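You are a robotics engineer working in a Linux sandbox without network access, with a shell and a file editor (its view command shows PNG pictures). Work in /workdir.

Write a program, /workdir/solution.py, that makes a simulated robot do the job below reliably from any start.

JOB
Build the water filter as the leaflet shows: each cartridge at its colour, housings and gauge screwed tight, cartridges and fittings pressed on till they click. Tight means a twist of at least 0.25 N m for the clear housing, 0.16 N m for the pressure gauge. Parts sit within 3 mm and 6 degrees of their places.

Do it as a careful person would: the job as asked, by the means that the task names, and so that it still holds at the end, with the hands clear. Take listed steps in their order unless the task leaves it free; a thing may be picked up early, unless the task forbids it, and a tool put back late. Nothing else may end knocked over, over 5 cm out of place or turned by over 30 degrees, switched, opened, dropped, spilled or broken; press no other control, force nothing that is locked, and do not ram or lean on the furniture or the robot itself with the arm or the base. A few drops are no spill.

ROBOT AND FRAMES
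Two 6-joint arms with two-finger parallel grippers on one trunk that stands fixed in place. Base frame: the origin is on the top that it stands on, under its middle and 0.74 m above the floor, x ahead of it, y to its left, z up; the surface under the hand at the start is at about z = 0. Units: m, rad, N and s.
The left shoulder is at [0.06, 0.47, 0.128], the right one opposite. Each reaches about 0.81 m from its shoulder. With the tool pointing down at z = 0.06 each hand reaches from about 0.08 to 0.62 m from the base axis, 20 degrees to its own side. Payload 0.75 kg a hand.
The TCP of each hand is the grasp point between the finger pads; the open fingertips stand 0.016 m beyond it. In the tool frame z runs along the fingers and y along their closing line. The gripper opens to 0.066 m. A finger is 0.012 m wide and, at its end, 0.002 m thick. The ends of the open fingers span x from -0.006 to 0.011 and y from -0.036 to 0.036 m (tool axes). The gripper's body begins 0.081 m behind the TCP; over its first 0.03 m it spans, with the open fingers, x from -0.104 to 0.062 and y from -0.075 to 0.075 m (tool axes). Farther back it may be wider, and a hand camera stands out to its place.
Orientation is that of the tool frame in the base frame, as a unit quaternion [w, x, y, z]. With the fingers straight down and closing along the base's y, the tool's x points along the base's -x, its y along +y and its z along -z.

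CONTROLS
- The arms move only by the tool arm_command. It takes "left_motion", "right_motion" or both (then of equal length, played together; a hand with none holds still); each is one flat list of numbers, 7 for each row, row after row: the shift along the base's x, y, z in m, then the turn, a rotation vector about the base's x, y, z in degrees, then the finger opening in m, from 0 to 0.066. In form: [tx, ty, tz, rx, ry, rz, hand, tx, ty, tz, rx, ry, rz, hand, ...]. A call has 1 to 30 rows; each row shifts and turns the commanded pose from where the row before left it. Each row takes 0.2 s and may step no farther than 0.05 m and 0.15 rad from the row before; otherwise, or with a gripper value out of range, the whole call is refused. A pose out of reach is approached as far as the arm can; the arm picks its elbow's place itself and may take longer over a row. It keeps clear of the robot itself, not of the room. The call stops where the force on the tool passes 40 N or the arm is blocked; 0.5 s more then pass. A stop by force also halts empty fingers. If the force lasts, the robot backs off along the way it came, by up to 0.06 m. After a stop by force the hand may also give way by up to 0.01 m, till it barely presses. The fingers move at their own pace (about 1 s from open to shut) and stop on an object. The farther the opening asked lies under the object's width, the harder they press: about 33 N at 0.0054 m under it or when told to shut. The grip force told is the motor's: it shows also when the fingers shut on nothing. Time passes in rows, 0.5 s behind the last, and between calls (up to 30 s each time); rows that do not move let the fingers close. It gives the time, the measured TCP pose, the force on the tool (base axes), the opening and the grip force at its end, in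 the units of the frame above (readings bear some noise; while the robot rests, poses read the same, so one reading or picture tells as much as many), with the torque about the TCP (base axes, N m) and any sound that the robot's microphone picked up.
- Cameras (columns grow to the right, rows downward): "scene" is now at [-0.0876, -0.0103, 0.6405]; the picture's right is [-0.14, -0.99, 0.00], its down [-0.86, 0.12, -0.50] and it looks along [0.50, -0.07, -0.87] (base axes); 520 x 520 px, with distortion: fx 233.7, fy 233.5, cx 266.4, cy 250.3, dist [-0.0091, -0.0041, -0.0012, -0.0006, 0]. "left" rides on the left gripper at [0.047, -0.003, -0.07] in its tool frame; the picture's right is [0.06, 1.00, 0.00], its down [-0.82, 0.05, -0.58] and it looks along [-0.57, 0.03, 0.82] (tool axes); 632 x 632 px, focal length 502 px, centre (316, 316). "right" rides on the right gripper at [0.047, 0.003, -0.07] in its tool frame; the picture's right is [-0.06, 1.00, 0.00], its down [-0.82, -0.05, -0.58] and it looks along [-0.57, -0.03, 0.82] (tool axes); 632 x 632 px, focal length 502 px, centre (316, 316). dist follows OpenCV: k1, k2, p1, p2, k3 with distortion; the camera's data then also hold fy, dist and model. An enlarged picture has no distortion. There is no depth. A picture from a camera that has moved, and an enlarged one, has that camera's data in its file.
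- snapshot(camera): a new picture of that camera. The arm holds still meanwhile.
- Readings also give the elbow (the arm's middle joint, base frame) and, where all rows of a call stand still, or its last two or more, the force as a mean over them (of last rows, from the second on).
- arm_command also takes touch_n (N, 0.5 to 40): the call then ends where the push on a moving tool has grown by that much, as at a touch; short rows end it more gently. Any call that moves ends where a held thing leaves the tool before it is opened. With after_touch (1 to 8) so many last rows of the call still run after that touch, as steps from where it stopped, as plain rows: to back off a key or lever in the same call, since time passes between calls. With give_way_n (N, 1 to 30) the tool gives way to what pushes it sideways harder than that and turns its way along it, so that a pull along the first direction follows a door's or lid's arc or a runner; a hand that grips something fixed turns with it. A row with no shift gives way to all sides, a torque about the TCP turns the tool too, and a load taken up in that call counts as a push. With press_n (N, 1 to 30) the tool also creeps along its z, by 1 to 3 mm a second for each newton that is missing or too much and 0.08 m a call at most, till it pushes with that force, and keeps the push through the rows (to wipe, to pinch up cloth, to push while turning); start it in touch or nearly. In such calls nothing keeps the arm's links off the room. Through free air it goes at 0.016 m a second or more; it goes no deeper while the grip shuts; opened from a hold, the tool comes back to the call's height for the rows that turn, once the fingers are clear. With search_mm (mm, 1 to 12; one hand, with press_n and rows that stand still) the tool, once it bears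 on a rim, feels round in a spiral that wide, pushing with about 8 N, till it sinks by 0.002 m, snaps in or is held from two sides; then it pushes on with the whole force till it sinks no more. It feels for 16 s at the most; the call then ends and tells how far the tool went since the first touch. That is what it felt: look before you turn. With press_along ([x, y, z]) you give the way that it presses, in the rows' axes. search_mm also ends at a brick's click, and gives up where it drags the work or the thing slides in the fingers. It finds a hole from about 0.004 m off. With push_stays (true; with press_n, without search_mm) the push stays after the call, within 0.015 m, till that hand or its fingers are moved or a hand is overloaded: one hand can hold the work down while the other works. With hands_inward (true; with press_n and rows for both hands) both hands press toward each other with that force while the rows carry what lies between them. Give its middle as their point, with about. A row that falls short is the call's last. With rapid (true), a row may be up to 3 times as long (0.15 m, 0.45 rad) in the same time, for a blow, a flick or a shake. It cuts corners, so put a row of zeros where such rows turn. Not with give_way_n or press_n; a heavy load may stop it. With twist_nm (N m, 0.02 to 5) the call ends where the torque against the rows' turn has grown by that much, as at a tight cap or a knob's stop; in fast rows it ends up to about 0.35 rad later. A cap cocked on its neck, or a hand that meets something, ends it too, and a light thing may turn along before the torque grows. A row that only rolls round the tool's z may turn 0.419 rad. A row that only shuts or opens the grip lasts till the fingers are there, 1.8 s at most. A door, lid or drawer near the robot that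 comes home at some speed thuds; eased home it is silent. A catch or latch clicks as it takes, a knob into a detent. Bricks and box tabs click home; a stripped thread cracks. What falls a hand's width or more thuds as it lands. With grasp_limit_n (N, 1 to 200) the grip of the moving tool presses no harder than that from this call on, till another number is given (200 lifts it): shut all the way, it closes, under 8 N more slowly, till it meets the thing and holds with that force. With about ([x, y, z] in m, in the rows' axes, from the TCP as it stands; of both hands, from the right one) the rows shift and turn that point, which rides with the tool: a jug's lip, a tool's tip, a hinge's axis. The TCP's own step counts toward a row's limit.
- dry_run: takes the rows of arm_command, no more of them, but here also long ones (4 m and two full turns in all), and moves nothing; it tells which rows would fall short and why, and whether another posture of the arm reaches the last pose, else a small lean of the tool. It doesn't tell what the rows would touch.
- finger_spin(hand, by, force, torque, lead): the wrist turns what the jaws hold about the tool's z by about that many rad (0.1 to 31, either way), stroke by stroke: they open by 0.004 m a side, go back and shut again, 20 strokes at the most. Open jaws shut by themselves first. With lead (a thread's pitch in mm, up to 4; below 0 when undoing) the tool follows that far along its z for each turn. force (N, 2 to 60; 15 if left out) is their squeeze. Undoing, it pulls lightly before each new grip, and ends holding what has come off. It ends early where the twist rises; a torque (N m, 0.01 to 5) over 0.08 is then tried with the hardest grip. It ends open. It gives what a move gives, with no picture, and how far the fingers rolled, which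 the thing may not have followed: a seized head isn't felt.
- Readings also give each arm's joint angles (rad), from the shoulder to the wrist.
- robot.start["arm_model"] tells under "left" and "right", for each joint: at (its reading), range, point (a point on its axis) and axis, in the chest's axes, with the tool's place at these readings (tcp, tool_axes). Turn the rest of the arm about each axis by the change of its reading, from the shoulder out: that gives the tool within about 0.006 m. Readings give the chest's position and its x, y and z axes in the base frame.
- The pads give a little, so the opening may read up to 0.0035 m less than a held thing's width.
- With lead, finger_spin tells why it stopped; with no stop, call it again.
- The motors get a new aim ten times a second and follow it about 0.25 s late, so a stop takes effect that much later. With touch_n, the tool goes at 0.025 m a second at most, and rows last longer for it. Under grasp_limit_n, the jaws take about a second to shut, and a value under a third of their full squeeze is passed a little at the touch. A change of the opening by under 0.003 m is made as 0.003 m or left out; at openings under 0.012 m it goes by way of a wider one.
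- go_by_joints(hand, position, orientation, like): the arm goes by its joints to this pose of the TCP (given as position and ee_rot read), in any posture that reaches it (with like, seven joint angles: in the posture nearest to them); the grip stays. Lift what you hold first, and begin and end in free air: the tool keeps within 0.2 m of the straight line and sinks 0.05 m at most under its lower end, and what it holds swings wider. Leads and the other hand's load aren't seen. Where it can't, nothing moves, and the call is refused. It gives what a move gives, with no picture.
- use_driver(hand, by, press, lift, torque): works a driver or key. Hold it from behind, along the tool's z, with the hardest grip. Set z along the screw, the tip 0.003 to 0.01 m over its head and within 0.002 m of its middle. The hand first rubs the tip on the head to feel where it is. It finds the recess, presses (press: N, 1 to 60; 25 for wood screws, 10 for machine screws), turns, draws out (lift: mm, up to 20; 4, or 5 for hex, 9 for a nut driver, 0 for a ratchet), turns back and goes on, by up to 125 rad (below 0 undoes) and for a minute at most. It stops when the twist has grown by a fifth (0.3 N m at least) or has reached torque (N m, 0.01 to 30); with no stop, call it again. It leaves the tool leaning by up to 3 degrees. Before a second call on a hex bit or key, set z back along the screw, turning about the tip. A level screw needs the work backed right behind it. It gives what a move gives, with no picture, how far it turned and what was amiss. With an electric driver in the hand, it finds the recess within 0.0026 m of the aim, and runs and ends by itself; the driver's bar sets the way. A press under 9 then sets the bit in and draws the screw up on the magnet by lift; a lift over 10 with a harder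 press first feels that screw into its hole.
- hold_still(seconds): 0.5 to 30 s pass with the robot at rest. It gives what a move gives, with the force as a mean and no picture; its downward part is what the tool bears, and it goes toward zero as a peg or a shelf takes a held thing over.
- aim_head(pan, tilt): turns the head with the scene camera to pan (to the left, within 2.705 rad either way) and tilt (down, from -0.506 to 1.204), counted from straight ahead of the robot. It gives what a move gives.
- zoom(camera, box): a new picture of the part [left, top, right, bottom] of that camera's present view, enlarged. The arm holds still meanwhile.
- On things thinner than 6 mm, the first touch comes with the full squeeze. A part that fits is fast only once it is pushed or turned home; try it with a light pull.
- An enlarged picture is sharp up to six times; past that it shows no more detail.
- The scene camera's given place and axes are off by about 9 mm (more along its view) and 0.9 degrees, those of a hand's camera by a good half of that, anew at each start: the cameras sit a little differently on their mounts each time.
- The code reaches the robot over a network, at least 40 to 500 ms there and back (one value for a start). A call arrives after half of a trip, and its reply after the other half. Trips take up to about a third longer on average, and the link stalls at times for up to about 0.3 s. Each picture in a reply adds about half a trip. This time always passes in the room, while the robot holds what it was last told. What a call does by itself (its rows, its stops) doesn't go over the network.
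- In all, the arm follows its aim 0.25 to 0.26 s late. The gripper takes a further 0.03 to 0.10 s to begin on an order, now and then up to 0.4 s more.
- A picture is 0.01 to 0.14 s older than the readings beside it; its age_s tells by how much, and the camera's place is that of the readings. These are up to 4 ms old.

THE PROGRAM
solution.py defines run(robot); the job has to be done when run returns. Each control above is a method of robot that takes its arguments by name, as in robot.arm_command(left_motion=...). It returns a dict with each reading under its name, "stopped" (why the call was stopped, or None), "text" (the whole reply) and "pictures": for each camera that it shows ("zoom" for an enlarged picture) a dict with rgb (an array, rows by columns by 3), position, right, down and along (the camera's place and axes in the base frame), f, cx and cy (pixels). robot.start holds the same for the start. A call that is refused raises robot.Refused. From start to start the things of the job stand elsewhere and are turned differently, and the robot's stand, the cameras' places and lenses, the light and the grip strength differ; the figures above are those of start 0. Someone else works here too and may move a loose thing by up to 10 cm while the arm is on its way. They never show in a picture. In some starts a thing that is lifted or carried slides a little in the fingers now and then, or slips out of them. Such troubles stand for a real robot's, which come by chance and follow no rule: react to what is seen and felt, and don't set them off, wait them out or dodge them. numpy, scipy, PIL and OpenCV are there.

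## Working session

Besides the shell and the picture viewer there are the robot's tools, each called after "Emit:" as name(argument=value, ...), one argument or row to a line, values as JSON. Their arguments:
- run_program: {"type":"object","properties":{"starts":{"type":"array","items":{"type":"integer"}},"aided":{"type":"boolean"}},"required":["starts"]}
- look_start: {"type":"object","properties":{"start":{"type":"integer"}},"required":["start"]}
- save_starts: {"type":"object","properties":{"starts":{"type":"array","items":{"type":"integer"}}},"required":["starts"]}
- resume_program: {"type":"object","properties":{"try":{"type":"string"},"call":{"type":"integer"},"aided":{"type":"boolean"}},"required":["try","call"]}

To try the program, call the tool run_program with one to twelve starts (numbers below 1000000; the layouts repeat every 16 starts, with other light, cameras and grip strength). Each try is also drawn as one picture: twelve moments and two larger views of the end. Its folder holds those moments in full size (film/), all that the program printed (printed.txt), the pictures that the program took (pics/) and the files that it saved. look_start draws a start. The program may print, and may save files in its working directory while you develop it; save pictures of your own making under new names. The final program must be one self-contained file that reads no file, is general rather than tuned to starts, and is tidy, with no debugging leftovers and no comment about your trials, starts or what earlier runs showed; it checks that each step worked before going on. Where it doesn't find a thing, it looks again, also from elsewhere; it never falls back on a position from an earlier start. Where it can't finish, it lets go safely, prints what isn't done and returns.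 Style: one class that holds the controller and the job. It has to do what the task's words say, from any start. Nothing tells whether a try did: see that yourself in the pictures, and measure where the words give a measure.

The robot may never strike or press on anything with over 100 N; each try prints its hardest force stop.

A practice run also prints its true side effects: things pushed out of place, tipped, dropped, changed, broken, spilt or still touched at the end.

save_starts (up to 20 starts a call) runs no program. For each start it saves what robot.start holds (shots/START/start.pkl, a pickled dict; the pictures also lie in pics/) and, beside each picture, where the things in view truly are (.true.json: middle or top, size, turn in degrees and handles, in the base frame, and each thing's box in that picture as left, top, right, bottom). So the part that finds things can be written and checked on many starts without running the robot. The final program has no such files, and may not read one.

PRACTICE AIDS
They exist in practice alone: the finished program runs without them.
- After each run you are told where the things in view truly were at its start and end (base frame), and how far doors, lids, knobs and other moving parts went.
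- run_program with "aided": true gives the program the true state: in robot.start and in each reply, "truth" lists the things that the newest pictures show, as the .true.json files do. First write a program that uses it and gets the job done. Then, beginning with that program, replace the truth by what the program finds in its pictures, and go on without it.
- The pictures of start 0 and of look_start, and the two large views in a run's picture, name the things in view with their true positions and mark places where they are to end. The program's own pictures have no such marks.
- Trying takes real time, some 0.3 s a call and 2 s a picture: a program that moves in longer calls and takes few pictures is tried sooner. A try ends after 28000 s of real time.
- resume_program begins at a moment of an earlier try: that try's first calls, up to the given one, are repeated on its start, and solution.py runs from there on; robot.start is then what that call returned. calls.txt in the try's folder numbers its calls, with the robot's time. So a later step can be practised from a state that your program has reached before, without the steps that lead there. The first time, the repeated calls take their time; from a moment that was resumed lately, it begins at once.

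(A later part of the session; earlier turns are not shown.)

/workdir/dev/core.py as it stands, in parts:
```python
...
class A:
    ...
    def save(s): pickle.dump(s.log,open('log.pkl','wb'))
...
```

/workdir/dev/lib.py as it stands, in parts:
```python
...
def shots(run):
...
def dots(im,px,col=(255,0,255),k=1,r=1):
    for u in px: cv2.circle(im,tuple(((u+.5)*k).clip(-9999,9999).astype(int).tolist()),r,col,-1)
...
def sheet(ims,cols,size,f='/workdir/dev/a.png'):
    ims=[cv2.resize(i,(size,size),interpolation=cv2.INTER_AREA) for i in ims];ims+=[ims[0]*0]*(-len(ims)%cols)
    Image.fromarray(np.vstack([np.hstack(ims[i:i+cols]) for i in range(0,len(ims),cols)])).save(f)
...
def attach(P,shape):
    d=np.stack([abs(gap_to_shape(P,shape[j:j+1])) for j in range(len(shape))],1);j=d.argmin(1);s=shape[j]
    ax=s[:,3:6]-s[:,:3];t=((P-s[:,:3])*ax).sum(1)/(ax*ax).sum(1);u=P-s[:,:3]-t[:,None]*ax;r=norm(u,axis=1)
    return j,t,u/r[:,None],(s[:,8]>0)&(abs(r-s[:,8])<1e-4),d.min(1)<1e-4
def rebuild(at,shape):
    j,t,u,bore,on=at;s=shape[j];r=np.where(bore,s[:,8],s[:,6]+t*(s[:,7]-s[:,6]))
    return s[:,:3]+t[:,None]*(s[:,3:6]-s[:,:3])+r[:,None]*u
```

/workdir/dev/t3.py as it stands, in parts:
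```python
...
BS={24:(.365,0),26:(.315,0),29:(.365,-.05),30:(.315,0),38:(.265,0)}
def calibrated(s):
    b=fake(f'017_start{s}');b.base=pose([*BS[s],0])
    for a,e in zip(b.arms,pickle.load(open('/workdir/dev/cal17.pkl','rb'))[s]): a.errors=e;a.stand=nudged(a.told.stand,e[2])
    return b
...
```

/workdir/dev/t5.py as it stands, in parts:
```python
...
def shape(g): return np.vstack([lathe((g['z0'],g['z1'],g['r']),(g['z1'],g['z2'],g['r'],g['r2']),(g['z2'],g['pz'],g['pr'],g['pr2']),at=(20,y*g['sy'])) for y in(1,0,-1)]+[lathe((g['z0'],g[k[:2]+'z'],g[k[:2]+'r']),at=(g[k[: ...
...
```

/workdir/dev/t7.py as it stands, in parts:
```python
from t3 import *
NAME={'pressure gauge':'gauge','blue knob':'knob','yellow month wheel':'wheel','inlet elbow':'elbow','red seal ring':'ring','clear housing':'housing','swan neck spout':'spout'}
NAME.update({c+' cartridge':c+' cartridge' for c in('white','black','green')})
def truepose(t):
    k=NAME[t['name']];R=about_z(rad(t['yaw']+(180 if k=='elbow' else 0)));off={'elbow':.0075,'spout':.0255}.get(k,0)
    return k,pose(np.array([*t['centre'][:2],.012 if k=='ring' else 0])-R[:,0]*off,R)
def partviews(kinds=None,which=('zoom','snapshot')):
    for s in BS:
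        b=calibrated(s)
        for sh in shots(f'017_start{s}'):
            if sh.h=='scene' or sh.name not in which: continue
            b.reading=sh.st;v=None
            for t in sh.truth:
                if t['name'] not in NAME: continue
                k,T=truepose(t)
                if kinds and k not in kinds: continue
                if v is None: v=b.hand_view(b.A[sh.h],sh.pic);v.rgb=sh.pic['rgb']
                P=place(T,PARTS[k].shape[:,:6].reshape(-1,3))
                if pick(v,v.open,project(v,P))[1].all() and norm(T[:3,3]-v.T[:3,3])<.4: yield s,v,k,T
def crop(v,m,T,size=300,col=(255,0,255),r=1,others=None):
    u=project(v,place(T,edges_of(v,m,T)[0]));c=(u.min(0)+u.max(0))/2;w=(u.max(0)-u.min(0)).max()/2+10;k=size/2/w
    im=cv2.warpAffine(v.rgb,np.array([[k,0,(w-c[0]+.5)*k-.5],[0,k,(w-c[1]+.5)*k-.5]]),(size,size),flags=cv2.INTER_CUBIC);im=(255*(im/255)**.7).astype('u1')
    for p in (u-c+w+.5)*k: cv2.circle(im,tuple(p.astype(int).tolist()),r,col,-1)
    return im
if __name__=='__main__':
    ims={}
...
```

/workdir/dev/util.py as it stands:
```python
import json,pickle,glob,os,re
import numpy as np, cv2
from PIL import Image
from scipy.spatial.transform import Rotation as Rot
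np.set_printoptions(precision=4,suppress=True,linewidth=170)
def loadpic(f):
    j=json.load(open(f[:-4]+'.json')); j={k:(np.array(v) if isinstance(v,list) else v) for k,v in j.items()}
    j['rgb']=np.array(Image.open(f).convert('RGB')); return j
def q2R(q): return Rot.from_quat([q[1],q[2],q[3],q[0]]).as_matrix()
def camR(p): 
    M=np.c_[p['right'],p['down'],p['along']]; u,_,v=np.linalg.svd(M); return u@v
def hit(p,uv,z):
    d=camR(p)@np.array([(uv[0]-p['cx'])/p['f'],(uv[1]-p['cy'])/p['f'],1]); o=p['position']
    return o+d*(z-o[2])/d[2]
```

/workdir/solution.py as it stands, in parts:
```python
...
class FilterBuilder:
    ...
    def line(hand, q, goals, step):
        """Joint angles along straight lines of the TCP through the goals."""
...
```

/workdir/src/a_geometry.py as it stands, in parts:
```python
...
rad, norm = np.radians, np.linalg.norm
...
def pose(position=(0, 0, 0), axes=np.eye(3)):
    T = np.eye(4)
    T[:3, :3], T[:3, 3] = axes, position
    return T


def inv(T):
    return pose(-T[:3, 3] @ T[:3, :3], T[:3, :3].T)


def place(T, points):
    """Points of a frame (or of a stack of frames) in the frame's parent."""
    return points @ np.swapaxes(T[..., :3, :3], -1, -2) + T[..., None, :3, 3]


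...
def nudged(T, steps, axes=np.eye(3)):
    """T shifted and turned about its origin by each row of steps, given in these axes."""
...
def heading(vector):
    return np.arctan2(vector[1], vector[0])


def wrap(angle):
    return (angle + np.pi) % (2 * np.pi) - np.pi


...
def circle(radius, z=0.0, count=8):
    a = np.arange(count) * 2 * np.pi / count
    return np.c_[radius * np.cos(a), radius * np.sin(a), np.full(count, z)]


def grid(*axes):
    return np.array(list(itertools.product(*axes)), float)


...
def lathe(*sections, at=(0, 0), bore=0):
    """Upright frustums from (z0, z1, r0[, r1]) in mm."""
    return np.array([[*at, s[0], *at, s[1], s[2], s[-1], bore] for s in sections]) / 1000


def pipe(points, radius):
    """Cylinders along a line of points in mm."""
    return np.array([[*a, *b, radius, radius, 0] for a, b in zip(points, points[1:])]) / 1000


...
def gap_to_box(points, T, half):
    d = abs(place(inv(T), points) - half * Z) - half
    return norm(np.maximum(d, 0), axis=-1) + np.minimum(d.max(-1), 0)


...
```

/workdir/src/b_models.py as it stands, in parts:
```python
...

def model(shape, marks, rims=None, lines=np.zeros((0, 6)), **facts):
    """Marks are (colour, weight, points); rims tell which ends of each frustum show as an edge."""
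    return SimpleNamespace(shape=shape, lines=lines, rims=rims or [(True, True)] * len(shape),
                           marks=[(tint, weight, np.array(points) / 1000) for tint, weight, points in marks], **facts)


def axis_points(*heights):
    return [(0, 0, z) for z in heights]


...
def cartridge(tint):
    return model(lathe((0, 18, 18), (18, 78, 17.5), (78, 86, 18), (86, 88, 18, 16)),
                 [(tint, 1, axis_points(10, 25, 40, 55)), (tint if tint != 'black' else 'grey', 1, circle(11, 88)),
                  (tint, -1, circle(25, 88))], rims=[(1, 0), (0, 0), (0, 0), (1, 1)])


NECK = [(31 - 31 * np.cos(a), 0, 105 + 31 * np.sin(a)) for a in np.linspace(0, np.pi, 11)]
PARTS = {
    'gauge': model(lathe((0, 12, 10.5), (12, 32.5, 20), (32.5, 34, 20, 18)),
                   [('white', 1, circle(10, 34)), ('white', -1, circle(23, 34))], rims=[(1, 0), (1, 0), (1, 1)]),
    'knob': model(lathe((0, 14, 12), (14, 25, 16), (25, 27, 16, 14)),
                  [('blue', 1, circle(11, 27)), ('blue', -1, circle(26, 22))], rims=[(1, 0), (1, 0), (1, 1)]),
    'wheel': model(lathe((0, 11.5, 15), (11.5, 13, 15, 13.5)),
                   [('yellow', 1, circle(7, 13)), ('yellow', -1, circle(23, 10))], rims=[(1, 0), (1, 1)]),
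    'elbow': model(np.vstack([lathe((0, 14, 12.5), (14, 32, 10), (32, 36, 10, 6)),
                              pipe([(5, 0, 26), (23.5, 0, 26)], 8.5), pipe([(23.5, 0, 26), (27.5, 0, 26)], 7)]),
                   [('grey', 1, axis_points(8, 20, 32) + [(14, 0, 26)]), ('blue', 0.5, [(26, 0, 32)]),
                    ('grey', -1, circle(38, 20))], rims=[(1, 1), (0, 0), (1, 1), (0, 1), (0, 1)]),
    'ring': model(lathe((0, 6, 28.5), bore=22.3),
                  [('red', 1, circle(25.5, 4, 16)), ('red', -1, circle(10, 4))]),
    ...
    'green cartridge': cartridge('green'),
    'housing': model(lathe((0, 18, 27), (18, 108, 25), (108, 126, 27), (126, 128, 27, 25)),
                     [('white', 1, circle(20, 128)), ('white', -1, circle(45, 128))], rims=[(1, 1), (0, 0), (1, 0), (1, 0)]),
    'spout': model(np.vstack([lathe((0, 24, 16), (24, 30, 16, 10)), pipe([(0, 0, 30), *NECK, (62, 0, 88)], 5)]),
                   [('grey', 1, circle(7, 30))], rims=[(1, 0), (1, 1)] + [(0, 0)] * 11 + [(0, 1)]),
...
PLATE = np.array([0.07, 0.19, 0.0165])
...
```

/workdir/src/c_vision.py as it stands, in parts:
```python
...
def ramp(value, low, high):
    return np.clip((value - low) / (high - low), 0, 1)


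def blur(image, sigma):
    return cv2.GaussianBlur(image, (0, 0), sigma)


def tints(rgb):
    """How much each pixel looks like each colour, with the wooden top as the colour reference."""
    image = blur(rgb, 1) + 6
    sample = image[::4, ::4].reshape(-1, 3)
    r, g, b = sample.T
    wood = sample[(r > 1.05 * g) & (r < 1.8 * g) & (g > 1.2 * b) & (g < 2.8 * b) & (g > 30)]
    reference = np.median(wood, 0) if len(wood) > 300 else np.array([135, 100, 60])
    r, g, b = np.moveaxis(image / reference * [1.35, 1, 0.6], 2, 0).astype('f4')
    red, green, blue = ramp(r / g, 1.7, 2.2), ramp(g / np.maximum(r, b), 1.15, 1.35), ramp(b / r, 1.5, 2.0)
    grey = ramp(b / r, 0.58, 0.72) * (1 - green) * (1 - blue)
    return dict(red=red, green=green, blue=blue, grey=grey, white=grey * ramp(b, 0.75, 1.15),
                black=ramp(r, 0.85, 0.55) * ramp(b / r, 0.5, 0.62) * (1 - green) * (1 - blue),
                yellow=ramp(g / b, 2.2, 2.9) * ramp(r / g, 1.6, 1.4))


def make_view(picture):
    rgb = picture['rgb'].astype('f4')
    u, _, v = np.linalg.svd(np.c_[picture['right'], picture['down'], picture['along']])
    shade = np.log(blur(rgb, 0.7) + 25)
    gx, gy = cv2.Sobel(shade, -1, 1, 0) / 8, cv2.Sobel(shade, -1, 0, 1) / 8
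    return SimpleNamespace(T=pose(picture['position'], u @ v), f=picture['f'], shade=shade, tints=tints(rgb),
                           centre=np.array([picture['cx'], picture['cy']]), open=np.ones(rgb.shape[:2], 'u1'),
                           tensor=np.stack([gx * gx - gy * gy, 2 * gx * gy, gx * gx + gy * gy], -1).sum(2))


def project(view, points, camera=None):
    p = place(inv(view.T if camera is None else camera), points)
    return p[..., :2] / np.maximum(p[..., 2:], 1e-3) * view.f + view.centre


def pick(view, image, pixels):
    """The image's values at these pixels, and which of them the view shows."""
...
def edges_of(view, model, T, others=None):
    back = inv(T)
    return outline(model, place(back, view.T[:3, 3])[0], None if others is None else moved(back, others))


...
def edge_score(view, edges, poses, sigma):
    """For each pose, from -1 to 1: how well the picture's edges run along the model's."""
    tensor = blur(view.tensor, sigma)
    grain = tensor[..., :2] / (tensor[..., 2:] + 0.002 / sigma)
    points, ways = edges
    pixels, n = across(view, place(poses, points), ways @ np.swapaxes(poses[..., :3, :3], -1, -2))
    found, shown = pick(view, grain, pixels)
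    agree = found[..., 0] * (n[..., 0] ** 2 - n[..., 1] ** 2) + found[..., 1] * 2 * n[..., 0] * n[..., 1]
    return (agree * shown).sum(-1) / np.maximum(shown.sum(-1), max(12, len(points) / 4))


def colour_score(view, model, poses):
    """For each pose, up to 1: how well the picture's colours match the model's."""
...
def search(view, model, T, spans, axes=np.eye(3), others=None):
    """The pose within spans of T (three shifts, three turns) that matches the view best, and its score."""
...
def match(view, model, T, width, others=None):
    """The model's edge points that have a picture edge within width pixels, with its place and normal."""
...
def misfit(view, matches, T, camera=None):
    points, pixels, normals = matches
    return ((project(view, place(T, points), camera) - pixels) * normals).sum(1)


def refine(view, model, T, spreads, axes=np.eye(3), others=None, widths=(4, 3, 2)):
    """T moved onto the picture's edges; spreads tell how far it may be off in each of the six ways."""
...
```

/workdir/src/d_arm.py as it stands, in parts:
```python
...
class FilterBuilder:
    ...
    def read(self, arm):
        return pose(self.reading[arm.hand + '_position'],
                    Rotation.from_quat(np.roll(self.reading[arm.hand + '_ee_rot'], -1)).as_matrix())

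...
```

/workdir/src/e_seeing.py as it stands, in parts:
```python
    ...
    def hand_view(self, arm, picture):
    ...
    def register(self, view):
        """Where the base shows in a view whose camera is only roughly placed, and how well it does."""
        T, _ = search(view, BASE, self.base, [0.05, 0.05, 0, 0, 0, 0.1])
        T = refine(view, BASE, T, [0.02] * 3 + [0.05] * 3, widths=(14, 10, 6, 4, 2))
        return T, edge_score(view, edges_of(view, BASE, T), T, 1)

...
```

View /workdir/dev/a.png

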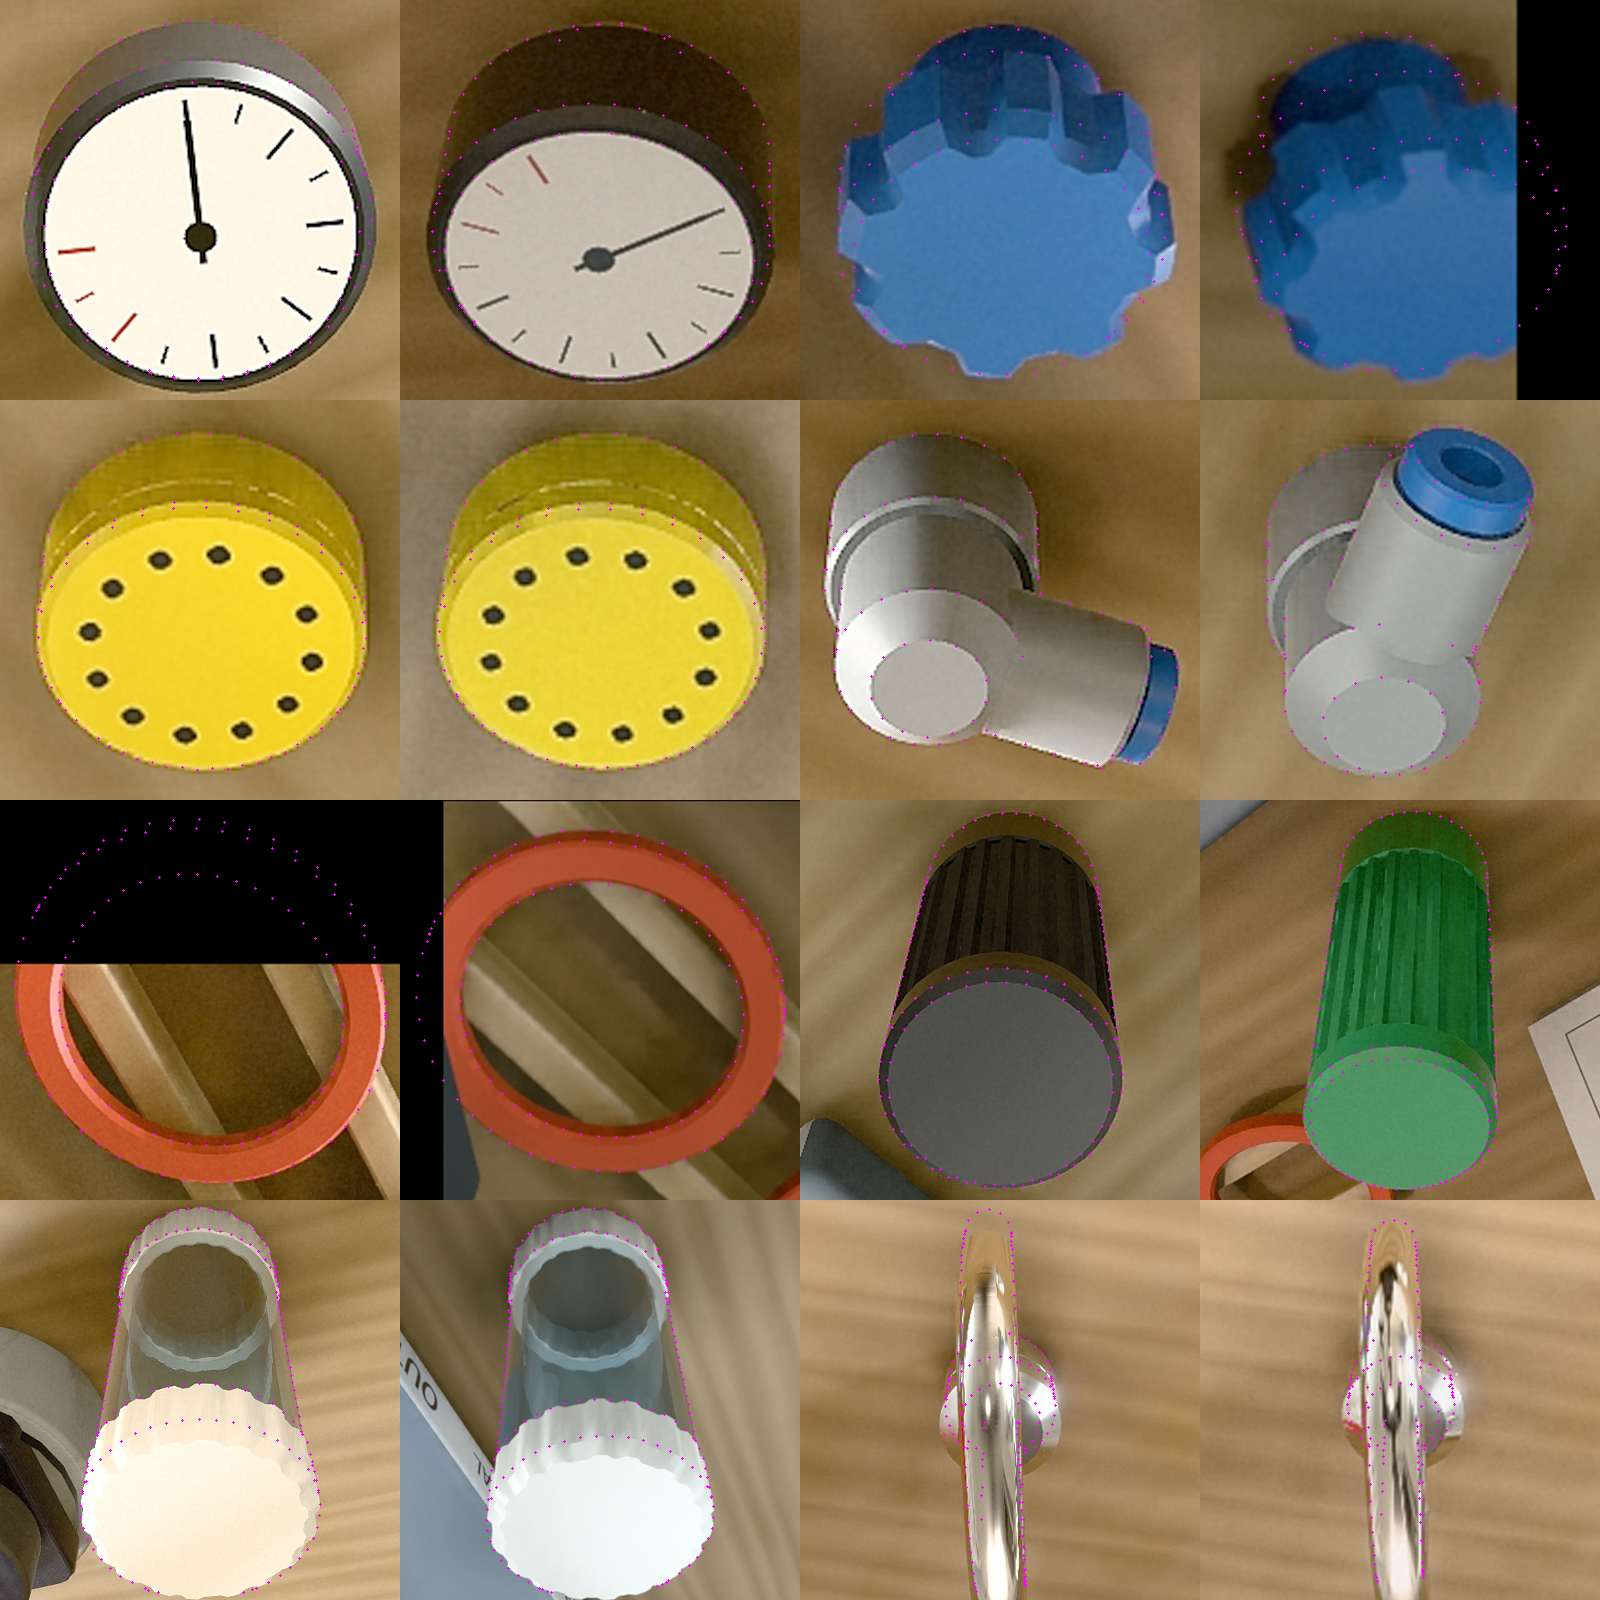

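```bash
cd /workdir; python3 - <<'E'
s=open('src/b_models.py').read()
for a,b in [("(0, 12, 10.5), (12, 32.5, 20), (32.5, 34, 20, 18)","(0, 14, 10.5), (14, 32, 20), (32, 34, 20, 17.3)"),
("(0, 14, 12), (14, 25, 16), (25, 27, 16, 14)","(0, 13, 11.5), (13, 24.5, 16.5), (24.5, 27, 16.5, 14.5)"),
("(0, 11.5, 15), (11.5, 13, 15, 13.5)","(0, 11.7, 15), (11.7, 13, 15, 13.9)"),
("(0, 14, 12.5), (14, 32, 10), (32, 36, 10, 6)","(0, 15, 12.5), (15, 31.7, 10.6), (31.7, 35.8, 10.6, 6.5)"),
("pipe([(5, 0, 26), (23.5, 0, 26)], 8.5), pipe([(23.5, 0, 26), (27.5, 0, 26)], 7)","pipe([(5, 0, 25), (23.8, 0, 25)], 8.6), pipe([(23.8, 0, 25), (27.8, 0, 25)], 6.8)"),
("lathe((0, 6, 28.5), bore=22.3)","lathe((0.7, 5.3, 28.4), bore=22.2)"),
("lathe((0, 18, 18), (18, 78, 17.5), (78, 86, 18), (86, 88, 18, 16))","lathe((0, 86.2, 18), (86.2, 88, 18, 16.4))"),("rims=[(1, 0), (0, 0), (0, 0), (1, 1)]","rims=[(1, 0), (1, 1)]"),
("(0, 18, 27), (18, 108, 25), (108, 126, 27), (126, 128, 27, 25)","(0, 18.5, 27.5), (18.5, 110, 26.4), (110, 124.5, 27.5), (124.5, 128, 27.5, 24)"),
("(0, 24, 16), (24, 30, 16, 10)","(0, 22, 15.5), (22, 30, 15.5, 10)")]:
    assert a in s,a
    s=s.replace(a,b)
open('src/b_models.py','w').write(s)
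E
cat > dev/t9.py <<'E'
from t7 import *
from util import loadpic
def neck(R,zc): return [(R-R*np.cos(a),0,zc+R*np.sin(a)) for a in np.linspace(0,np.pi,11)]
f=lambda a:np.vstack([lathe((0,a[0],a[1]),(a[0],a[2],a[1],a[3])),pipe([(0,0,a[2]),*neck(a[4],141-a[4]-a[6]),(2*a[4],0,a[5])],a[6])])
a=np.array([22,15.5,30,10,31,88,4.7]);a0=a.copy();m=PARTS['spout'];m.shape=f(a)
V=[];ref=[np.array(Image.open(f'/workdir/runs/007_start4/p_spouts{i}.png').convert('RGB')) for i in(0,1,'s')]
for g in sorted(glob.glob('/workdir/runs/007_start4/pics/*zoom.png')):
    p=loadpic(g)
    if any(r.shape==p['rgb'].shape and abs(r.astype(int)-p['rgb']).mean()<1 for r in ref):
        v=make_view(p);v.rgb=p['rgb'];T=truepose(dict(name='swan neck spout',centre=[.393,-.311],yaw=117))[1]
        T,sc=search(v,m,T,[.035,.035,0,0,0,.15]);T=refine(v,m,T,[.01]*3+[.05]*3,widths=(14,10,6,4));V.append([v,T]);print(sc)
for w in(8,6,4,3,2,2,2):
    A=np.eye(len(a))/9;bb=-(a-a0)/9;R=[]
    for x in V:
        v=x[0];T=x[1]=refine(v,m,x[1],[.01]*3+[.05]*3,widths=(w,));M=match(v,m,T,w);at=attach(M[0],m.shape)
        rs=lambda a,x:misfit(v,(rebuild(at,f(a)),*M[1:]),nudged(T,x));z=np.zeros(6);r=rs(a,z)
        Jg=np.stack([(rs(a+1e-3*e,z)-r)/1e-3 for e in np.eye(len(a))],1);Jx=np.stack([(rs(a,1e-6*e)-r)/1e-6 for e in np.eye(6)],1)
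        W=1/(1+(r/(w/3))**2);H=np.linalg.inv(Jx.T@(W[:,None]*Jx)+np.eye(6)*1e3);C=Jg.T@(W[:,None]*Jx);A+=Jg.T@(W[:,None]*Jg)-C@H@C.T;bb-=Jg.T@(W*r)-C@H@Jx.T@(W*r);R.append(r)
    a+=np.linalg.solve(A,bb);m.shape=f(a)
print(a.round(1),np.median(abs(np.concatenate(R))))
sheet([crop(v,m,T,500) for v,T in V],3,500)
E
python3 dev/t9.py
```

```text
0.4595426693443121
0.46589137966572514
0.48564777135328807
[20.3 16.2 27.9 11.2 32.8 86.5  4.3] 0.592810280621062
```

View /workdir/dev/a.png

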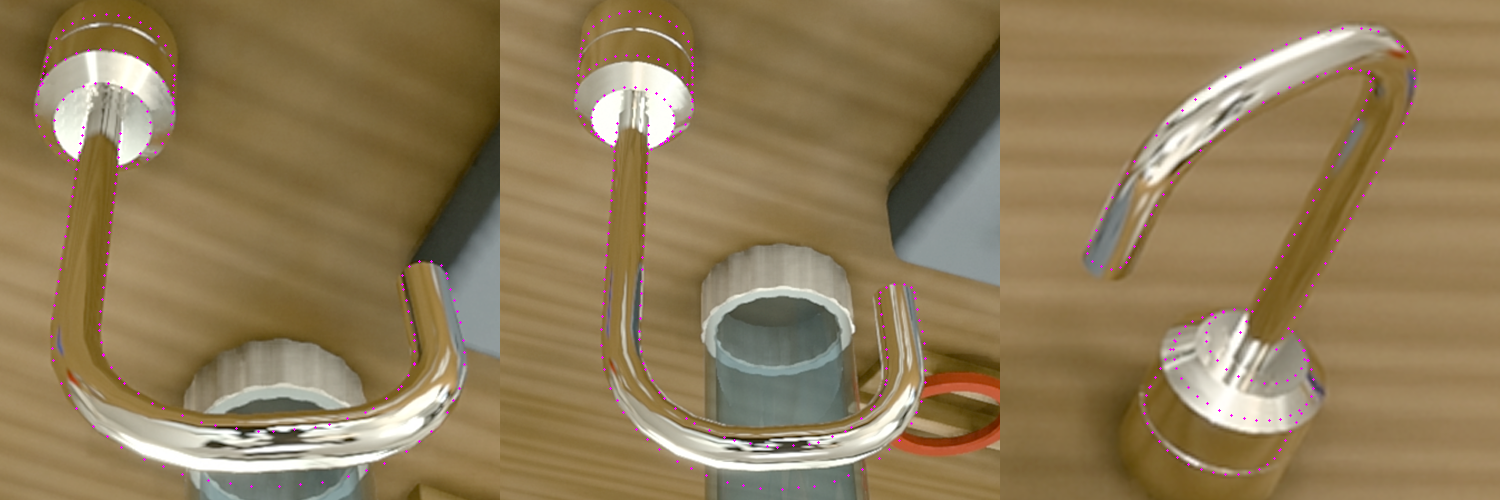

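```bash
cd /workdir; cat > dev/t9.py <<'E'
from t7 import *
m=PARTS['spout'];C=[]
for s in BS:
    b=calibrated(s);S=shots(f'017_start{s}');tr=[t for sh in S for t in sh.truth if 'spout' in t['name']][0];T=truepose(tr)[1]
    fix=None
    for sh in S[::-1]:
        b.reading=sh.st
        if sh.h=='scene':
            if sh.name!='zoom': continue
            v=make_view(sh.pic)
            if fix is None: B,sc=b.register(v);fix=b.base@inv(B)
            v.T=fix@v.T
        else: v=b.hand_view(b.A[sh.h],sh.pic)
        v.rgb=sh.pic['rgb'];d=v.T[:3,3]-T[:3,3]-.07*Z
        if pick(v,v.open,project(v,place(T,m.shape[:,:6].reshape(-1,3))))[1].mean()>.9: C.append((abs(d@T[:3,1])/norm(d)**2*v.f,s,v,T))
C.sort(key=lambda c:-c[0]);ims=[]
for q,s,v,T in C[:4]:
    k=4;x,z=np.meshgrid(np.arange(-25*k,75*k)/k,np.arange(150*k,-10*k,-1)/k);u=project(v,place(T,np.stack([x,0*x,z],-1).reshape(-1,3)/1000)).reshape(*x.shape,2).astype('f4')
    im=cv2.remap(v.rgb,u[...,0],u[...,1],cv2.INTER_CUBIC);ov=im.copy()
    for a in range(-20,75,10): cv2.line(ov,((a+25)*k,0),((a+25)*k,999),(0,255,255),1)
    for a in range(0,150,10): cv2.line(ov,(0,(150-a)*k),(999,(150-a)*k),(0,255,255),1);cv2.putText(im,str(a),(0,(150-a)*k),0,.4,(255,0,0))
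    im=cv2.addWeighted(im,.8,ov,.2,0);P=project(v,place(T,edges_of(v,m,T)[0]));H=cv2.findHomography(u[::40,::40].reshape(-1,2),np.stack(np.meshgrid(np.arange(400),np.arange(640)),-1)[::40,::40].reshape(-1,2).astype('f4'))[0]
    dots(im,cv2.perspectiveTransform(P[None],H)[0]);ims.append(im);print(s,q)
Image.fromarray(np.hstack(ims)).save('/workdir/dev/a.png')
E
python3 dev/t9.py
```

```text
30 1728.0102099658004
29 1424.180952816331
30 819.4012757275183
29 676.0719073547128
```

View /workdir/dev/a.png

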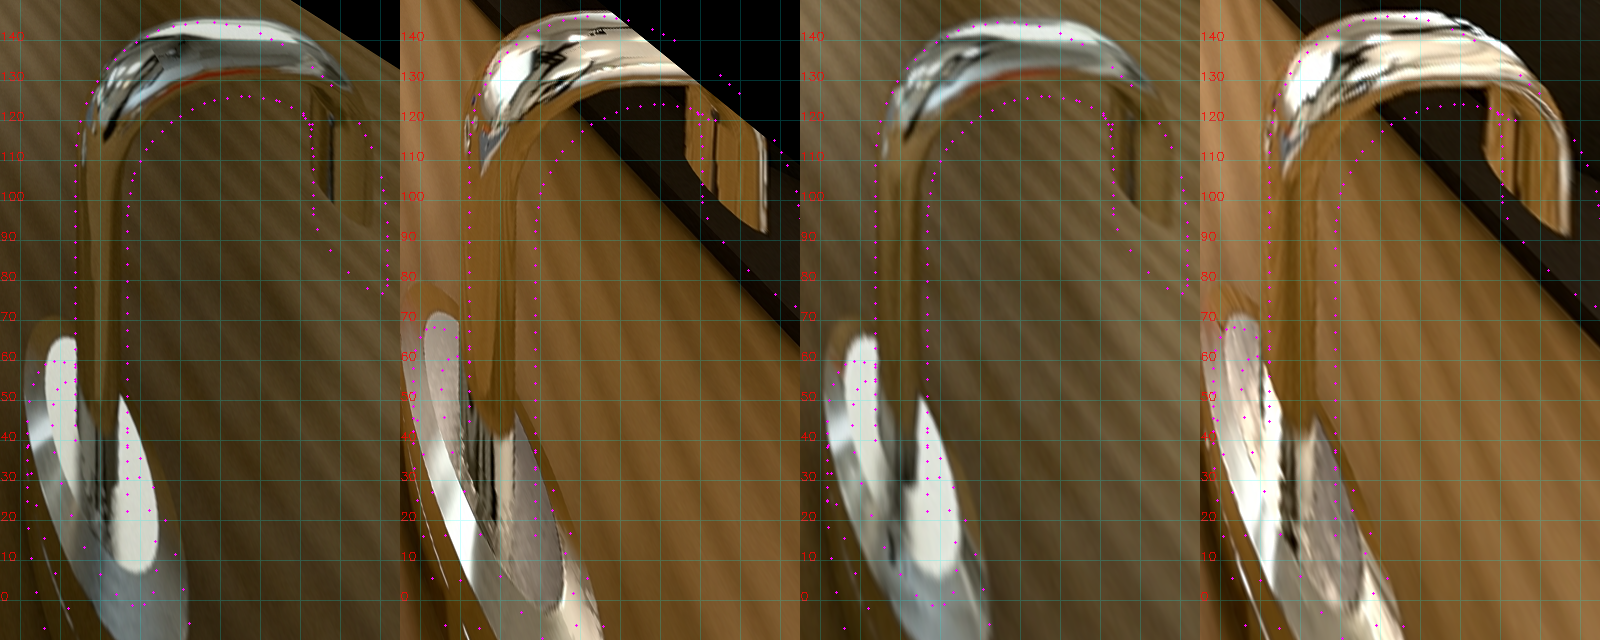

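```bash
cd /workdir; cat > dev/t9.py <<'E'
from t7 import *
from util import loadpic
f=lambda a:np.vstack([lathe((0,a[0],a[1]),(a[0],a[2],a[1],a[3])),pipe([(0,0,a[2]),(0,0,110)]+[(x,0,z) for x,z in a[5:].reshape(-1,2)],a[4])])
a=np.array([29,16,36,11,4.1, 2,121, 7,129, 15,134.5, 25,137, 36,137, 47,134, 56,127, 61,119, 62.5,108]);a0=a.copy();m=PARTS['spout'];m.shape=f(a);m.rims=[(1,0),(1,1)]+[(0,0)]*9+[(0,1)]
V=[];ref=[np.array(Image.open(f'/workdir/runs/007_start4/p_spouts{i}.png').convert('RGB')) for i in(0,1,'s')]
for g in sorted(glob.glob('/workdir/runs/007_start4/pics/*zoom.png')):
    p=loadpic(g)
    if any(r.shape==p['rgb'].shape and abs(r.astype(int)-p['rgb']).mean()<1 for r in ref):
        v=make_view(p);v.rgb=p['rgb'];T=truepose(dict(name='swan neck spout',centre=[.393,-.311],yaw=117))[1]
        T,sc=search(v,m,T,[.035,.035,0,0,0,.15]);T=refine(v,m,T,[.01]*3+[.05]*3,widths=(14,10,6,4));V.append([v,T,np.array([.01]*3+[.05]*3)]);print(sc)
for s in BS:
    b=calibrated(s);S=shots(f'017_start{s}');tr=[t for sh in S for t in sh.truth if 'spout' in t['name']][0];T=truepose(tr)[1]
    for sh in S:
        b.reading=sh.st
        if sh.h!='right': continue
        v=b.hand_view(b.A[sh.h],sh.pic);v.rgb=sh.pic['rgb']
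        if pick(v,v.open,project(v,place(T,m.shape[:,:6].reshape(-1,3))))[1].mean()>.8: V.append([v,T,np.array([.002,.002,.0001,1e-4,1e-4,.02])])
for w in(10,8,6,4,3,2,2,2):
    A=np.eye(len(a));bb=-(a-a0);R=[]
    for x in V:
        v=x[0];T=x[1]=refine(v,m,x[1],x[2],widths=(w,));M=match(v,m,T,w);at=attach(M[0],m.shape)
        rs=lambda a,x:misfit(v,(rebuild(at,f(a)),*M[1:]),nudged(T,x));z=np.zeros(6);r=rs(a,z)
        Jg=np.stack([(rs(a+1e-3*e,z)-r)/1e-3 for e in np.eye(len(a))],1);Jx=np.stack([(rs(a,1e-6*e)-r)/1e-6 for e in np.eye(6)],1)
        W=1/(1+(r/(w/3))**2);H=np.linalg.inv(Jx.T@(W[:,None]*Jx)+np.diag(1/x[2]**2));C=Jg.T@(W[:,None]*Jx);A+=Jg.T@(W[:,None]*Jg)-C@H@C.T;bb-=Jg.T@(W*r)-C@H@Jx.T@(W*r);R.append(r)
    a+=np.linalg.solve(A,bb);m.shape=f(a)
print(len(V),a.round(1),np.median(abs(np.concatenate(R))))
sheet([crop(v,m,T,400) for v,T,_ in V[:3]+V[5:10]],4,400)
E
python3 dev/t9.py
```

```text
0.6849282484384547
0.5909946537086279
0.6475020415775685
10 [ 28.7  16.1  34.4  11.1   4.    3.4 120.2   8.1 127.1  15.7 132.7  25.3 135.4  35.8 136.4  47.  135.   56.5 128.5  62.1 118.4  63.1 107.3] 0.5333282649516997
```

View /workdir/dev/a.png

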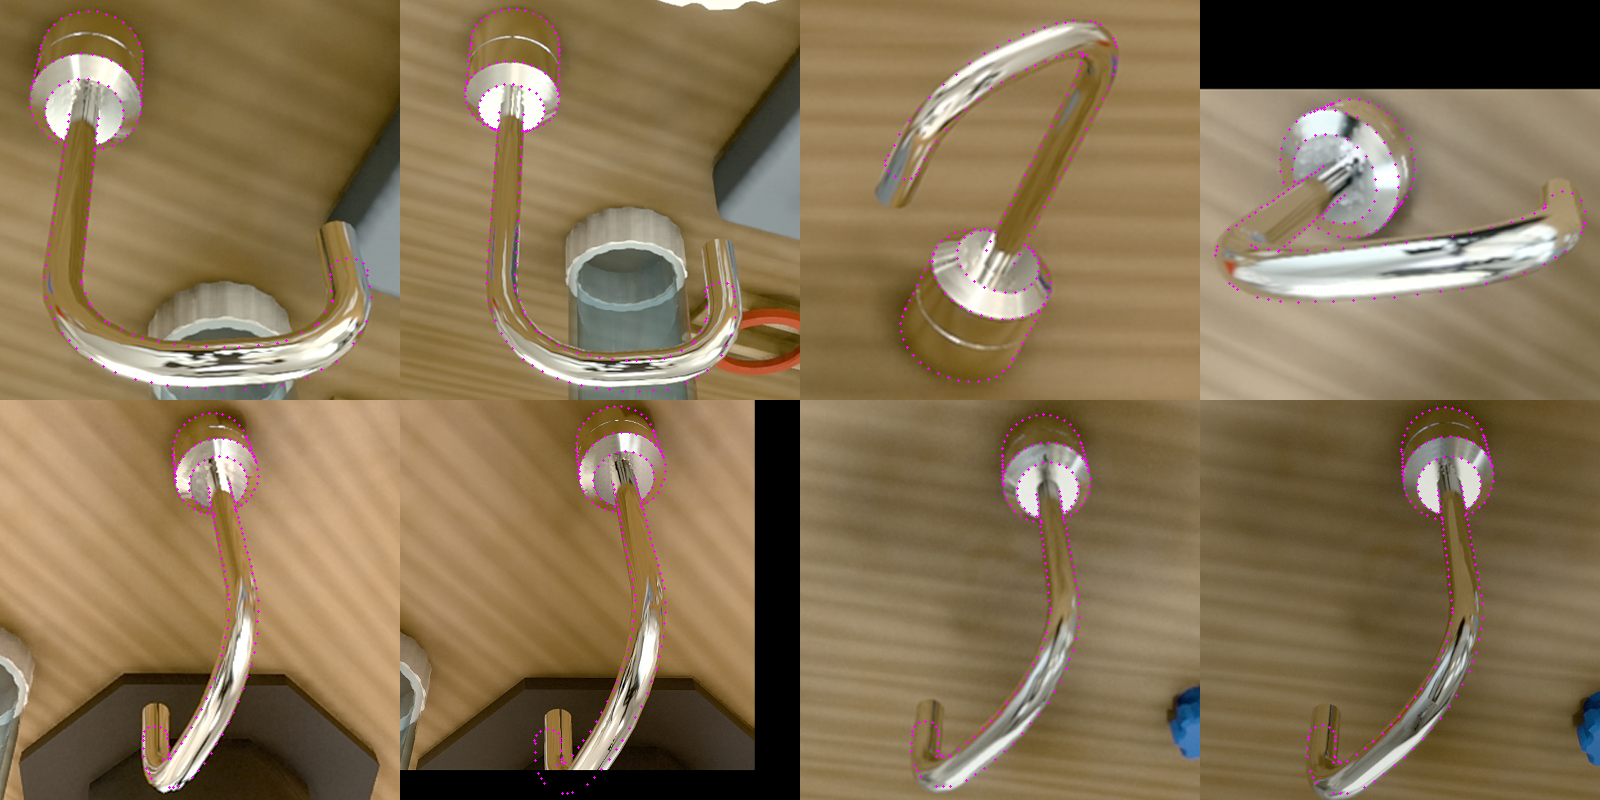

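```bash
cd /workdir; python3 - <<'E'
s=open('src/b_models.py').read()
i=s.index("NECK =");j=s.index("PARTS =")
s=s[:i]+"""NECK = [(x, 0, z) for x, z in [(0, 34.4), (0, 110), (2.5, 120), (7.5, 127.5), (15.5, 133), (25, 136), (36, 136.8),
                               (47, 135), (56.5, 128.5), (62, 118.5), (63, 108), (63, 98)]]
"""+s[j:]
i=s.index("    'spout': model");j=s.index("}\n\nPLATE")
s=s[:i]+"""    'spout': model(np.vstack([lathe((0, 28.7, 16), (28.7, 34.4, 16, 11)), pipe(NECK, 4)]),
                   [('grey', 1, circle(9, 34)), ('grey', -1, circle(26, 30))],
                   rims=[(1, 0), (1, 1)] + [(0, 0)] * 10 + [(0, 1)], round=False),
"""+s[j:]
s=s.replace("lines=np.zeros((0, 6)), **facts):","lines=np.zeros((0, 6)), round=True, **facts):").replace("shape=shape, lines=lines,","shape=shape, lines=lines, round=round,")
s=s.replace("""[('grey', 1, axis_points(8, 20, 32) + [(14, 0, 26)]), ('blue', 0.5, [(26, 0, 32)]),
                    ('grey', -1, circle(38, 20))], rims=[(1, 1), (0, 0), (1, 1), (0, 1), (0, 1)]),""","""[('grey', 1, circle(6, 34)), ('grey', 0.5, axis_points(8, 20)), ('grey', -1, circle(38, 20))],
                   rims=[(1, 1), (0, 0), (1, 1), (0, 1), (0, 1)], round=False),""")
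s=s.replace("""[(tint, 1, axis_points(10, 25, 40, 55)), (tint if tint != 'black' else 'grey', 1, circle(11, 88)),
                  (tint, -1, circle(25, 88))]""","""[(tint, 1, axis_points(10, 25, 40, 55)), (tint, 1, circle(11, 88)), (tint, -1, circle(25, 88))]""")
open('src/b_models.py','w').write(s)
s=open('src/c_vision.py').read()
s=s.replace("black=ramp(r, 0.85, 0.55) * ramp(b / r, 0.5, 0.62) * (1 - green) * (1 - blue),","black=ramp(b / r, 0.5, 0.62) * ramp(g, 1.25, 0.8) * (1 - green) * (1 - blue),")
s+='''

def spot(view, model, area, z=0.0, peaks=6):
    """Places in the area (x0, x1, y0, y1) where the view shows the part upright at height z, best first."""
    xs, ys = np.arange(area[0], area[1], 0.005), np.arange(area[2], area[3], 0.005)
    poses = np.tile(pose([0, 0, z]), (len(xs), len(ys), 1, 1))
    poses[..., 0, 3], poses[..., 1, 3] = xs[:, None], ys
    colour = blur(colour_score(view, model, poses), 0.7)
    tops = np.flatnonzero((colour == maximum_filter(colour, 7)) & (colour > 0.2))
    found = []
    for T in poses.reshape(-1, 4, 4)[tops[np.argsort(-colour.flat[tops])[:peaks]]]:
        if not model.round:
            tries = [nudged(nudged(T, [0, 0, 0, 0, 0, yaw]), grid(*[np.linspace(-0.008, 0.008, 9)] * 2, *[[0]] * 4))
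                     for yaw in np.arange(0, 6.28, 0.21)]
            sigma = max(0.0012 * view.f / norm(T[:3, 3] - view.T[:3, 3]), 1)
            scores = [edge_score(view, edges_of(view, model, t[40]), t, sigma) for t in tries]
            T = np.concatenate(tries)[np.argmax(scores)]
        found.append(search(view, model, T, [0.01, 0.01, 0, 0, 0, 0] if model.round else [0.003, 0.003, 0, 0, 0, 0.15]))
    return sorted(found, key=lambda item: -item[1])
'''
s=s.replace('''    tensor = blur(view.tensor, sigma)
    grain = tensor[..., :2] / (tensor[..., 2:] + 0.002 / sigma)
    points, ways = edges
''','''    sigma = 2 ** (round(2 * np.log2(sigma)) / 2)
    if sigma not in view.grains:
        tensor = blur(view.tensor, sigma)
        view.grains[sigma] = tensor[..., :2] / (tensor[..., 2:] + 0.002 / sigma)
    points, ways = edges
''').replace("pick(view, grain, pixels)","pick(view, view.grains[sigma], pixels)").replace("tints=tints(rgb),\n","tints=tints(rgb),\n                           grains={}, ").replace("grains={},                            centre","grains={}, centre")
open('src/c_vision.py','w').write(s)
E
cat > dev/t10.py <<'E'
from t7 import *
from util import loadpic
TR={}
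for l in open('/workdir/dev/tab.txt'):
    if l.startswith('=='): cur=TR.setdefault(int(l.split()[1]),[]);continue
    m=re.match(r'\s+(.*?) \[(.*?),(.*?),.*?\] (\S+)',l);cur.append(dict(name=m[1],centre=[float(m[2]),float(m[3])],yaw=float(m[4])))
TR[14].append(dict(name='blue knob',centre=[.529,-.302],yaw=0))
BL={0:(.365,-.05),1:(.315,0),2:(.315,0),3:(.315,0),4:(.365,-.05),5:(.315,-.05),6:(.265,0),7:(.365,0),8:(.365,0),10:(.315,0),13:(.365,-.05),14:(.315,0)}
def tiles():
    for d in sorted(glob.glob('/workdir/runs/01[67]_start*')):
        s=int(d.split('start')[1]);F=sorted(glob.glob(d+'/pics/*zoom.png'))[:2];V=[]
        for f in F: p=loadpic(f);v=make_view(p);v.rgb=p['rgb'];V.append(v)
        b=SimpleNamespace(base=pose([*BL[s%16],0]));B,sc=FilterBuilder.register(b,V[1])
        for v in V: v.T=b.base@inv(B)@v.T
        yield s,V,b.base
if __name__=='__main__':
  kinds=sys.argv[1:] or list(PARTS);R={k:[] for k in kinds};tt=0
  for s,V,B in tiles():
    for k in kinds:
        t=time.time();F=[f for v in V for f in spot(v,PARTS[k],(0,.68,-.55,.52),.012*(k=='ring'))];tt+=time.time()-t
        F=[f for f in F if gap_to_box(f[0][:3,3],B,PLATE)[0]>.01]
        tr=[truepose(t)[1] for t in TR[s%16] if NAME.get(t['name'])==k];good=[];used=set()
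        for T in tr:
            c=[(f[1],i) for i,f in enumerate(F) if norm(f[0][:2,3]-T[:2,3])<.02];used|={i for _,i in c}
            if c:
                sc,i=max(c);e=norm(F[i][0][:2,3]-T[:2,3])*1000;dy=abs(np.degrees(wrap(heading(F[i][0][:3,0])-heading(T[:3,0]))))
                good.append((sc,e,0 if PARTS[k].round else dy))
            else: good.append((-1,0,0))
        bad=max([(f[1],*f[0][:2,3]) for i,f in enumerate(F) if i not in used],default=(-1,0,0))
        if good: g=min(good);R[k].append(f"{s}:{g[0]:.2f}/{bad[0]:.2f}"+(f"@{bad[1]:.2f},{bad[2]:.2f}" if bad[0]>g[0]-.15 else '')+(f" e{max(x[1] for x in good):.0f}" if max(x[1] for x in good)>7 else '')+(f" yaw{g[2]:.0f}" if g[2]>12 else ''))
  for k in kinds: print(k,' '.join(R[k]).replace('0.','.'))
  print('time per start',tt/13)
E
python3 dev/t10.py
```

```text
gauge 16:.82/.53 17:.84/.45 18:.88/.68 19:.91/.59 20:.78/.71@.01,-.00 21:.85/.78@.01,-.00 22:.84/.50 23:.85/.47 24:.84/.58 26:.87/.79@.01,.00 29:.88/.53 30:.84/.58 38:.79/.73@.01,.00
knob 16:.48/-.03 17:.62/.10 18:.38/.30@.30,.25 19:.66/.31 20:.53/-.05 21:.45/.27 22:.58/-.03 23:.55/-1.00 24:.65/-1.00 26:.66/.26 30:.65/.39 38:.57/-1.00
wheel 16:.62/.18 17:.65/.38 18:.90/.18 19:.84/.29 20:.74/.21 21:.81/.17 22:.72/.22 23:.11/.26@.45,.36 e10 24:.23/.16@.49,.04 26:.89/-.14 29:.78/.39 30:.77/.19 38:.70/.22
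elbow 16:-1.00/.46@.01,-.00 17:.60/.42 18:.59/.43 19:.53/.45@.29,.32 20:.43/.46@.02,.01 21:.62/.51@.01,-.01 22:.53/.38 23:.49/.41@.01,.02 24:.52/.39@.42,.36 26:.54/.44@.38,.49 29:.59/.43 30:.56/.42@.02,-.01 38:.54/.44@.44,.14
ring 16:.71/-.11 17:.71/-.01 18:.69/-.05 19:.73/-.02 20:.71/-.16 21:.73/-.16 22:.76/-.15 23:.74/-.16 24:.69/-.18 26:.75/-.18 29:.74/-.04 30:.79/-.09 38:.73/-.15
white cartridge 16:.60/.19 17:.67/.45 18:.84/.67 19:-1.00/.14@.66,.19 20:.50/.72@-.00,-.00 21:.82/.68@-.00,-.00 22:-1.00/.46@-.00,.00 23:.60/.12 24:.51/.59@-.00,-.00 26:.85/.78@-.00,.00 29:.82/.09 30:-1.00/.63@.36,.31 38:.76/.80@-.00,.00
black cartridge 16:-1.00/.52@-.00,-.00 17:.78/.14 18:-1.00/.36@-.00,-.03 19:.59/.29 20:.52/.37@.01,.02 21:.78/.42 22:-1.00/.21@-.01,-.03 23:-1.00/.35@.01,.02 24:.70/.37 26:.81/.38 29:.74/.34 30:-1.00/.47@.00,.02 38:-1.00/.32@.00,-.03
green cartridge 16:.76/-.09 17:.80/-.07 18:.84/-1.00 19:.73/.17 20:.20/-1.00 e10 21:.79/-.09 22:.74/.19 23:.68/.00 24:.65/-.04 26:.74/-.09 29:.70/.10 30:.75/.20 38:.70/.20
housing 16:.58/.11 17:.61/.45 18:.73/.49 19:.76/-.02 20:.49/.41@.58,.08 e8 21:.58/.02 22:.65/.06 23:-1.00/.08@.60,.14 24:.55/.46@-.01,.01 26:.67/.46 29:.73/.10 30:.74/.08 38:.65/.10
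spout 16:.40/.29@.36,.34 17:.53/.36 18:.33/.47@.00,-.03 19:.47/.33@.29,.33 20:.39/.46@.00,.03 21:.43/.34@.01,-.04 22:.34/.36@.32,.35 23:.34/.34@-.01,.03 24:.30/.37@-.00,.04 26:.34/.40@.00,-.03 29:.53/.29 30:.50/.45@.00,.03 38:.34/.28@.32,.35
time per start 5.083693687732403
```

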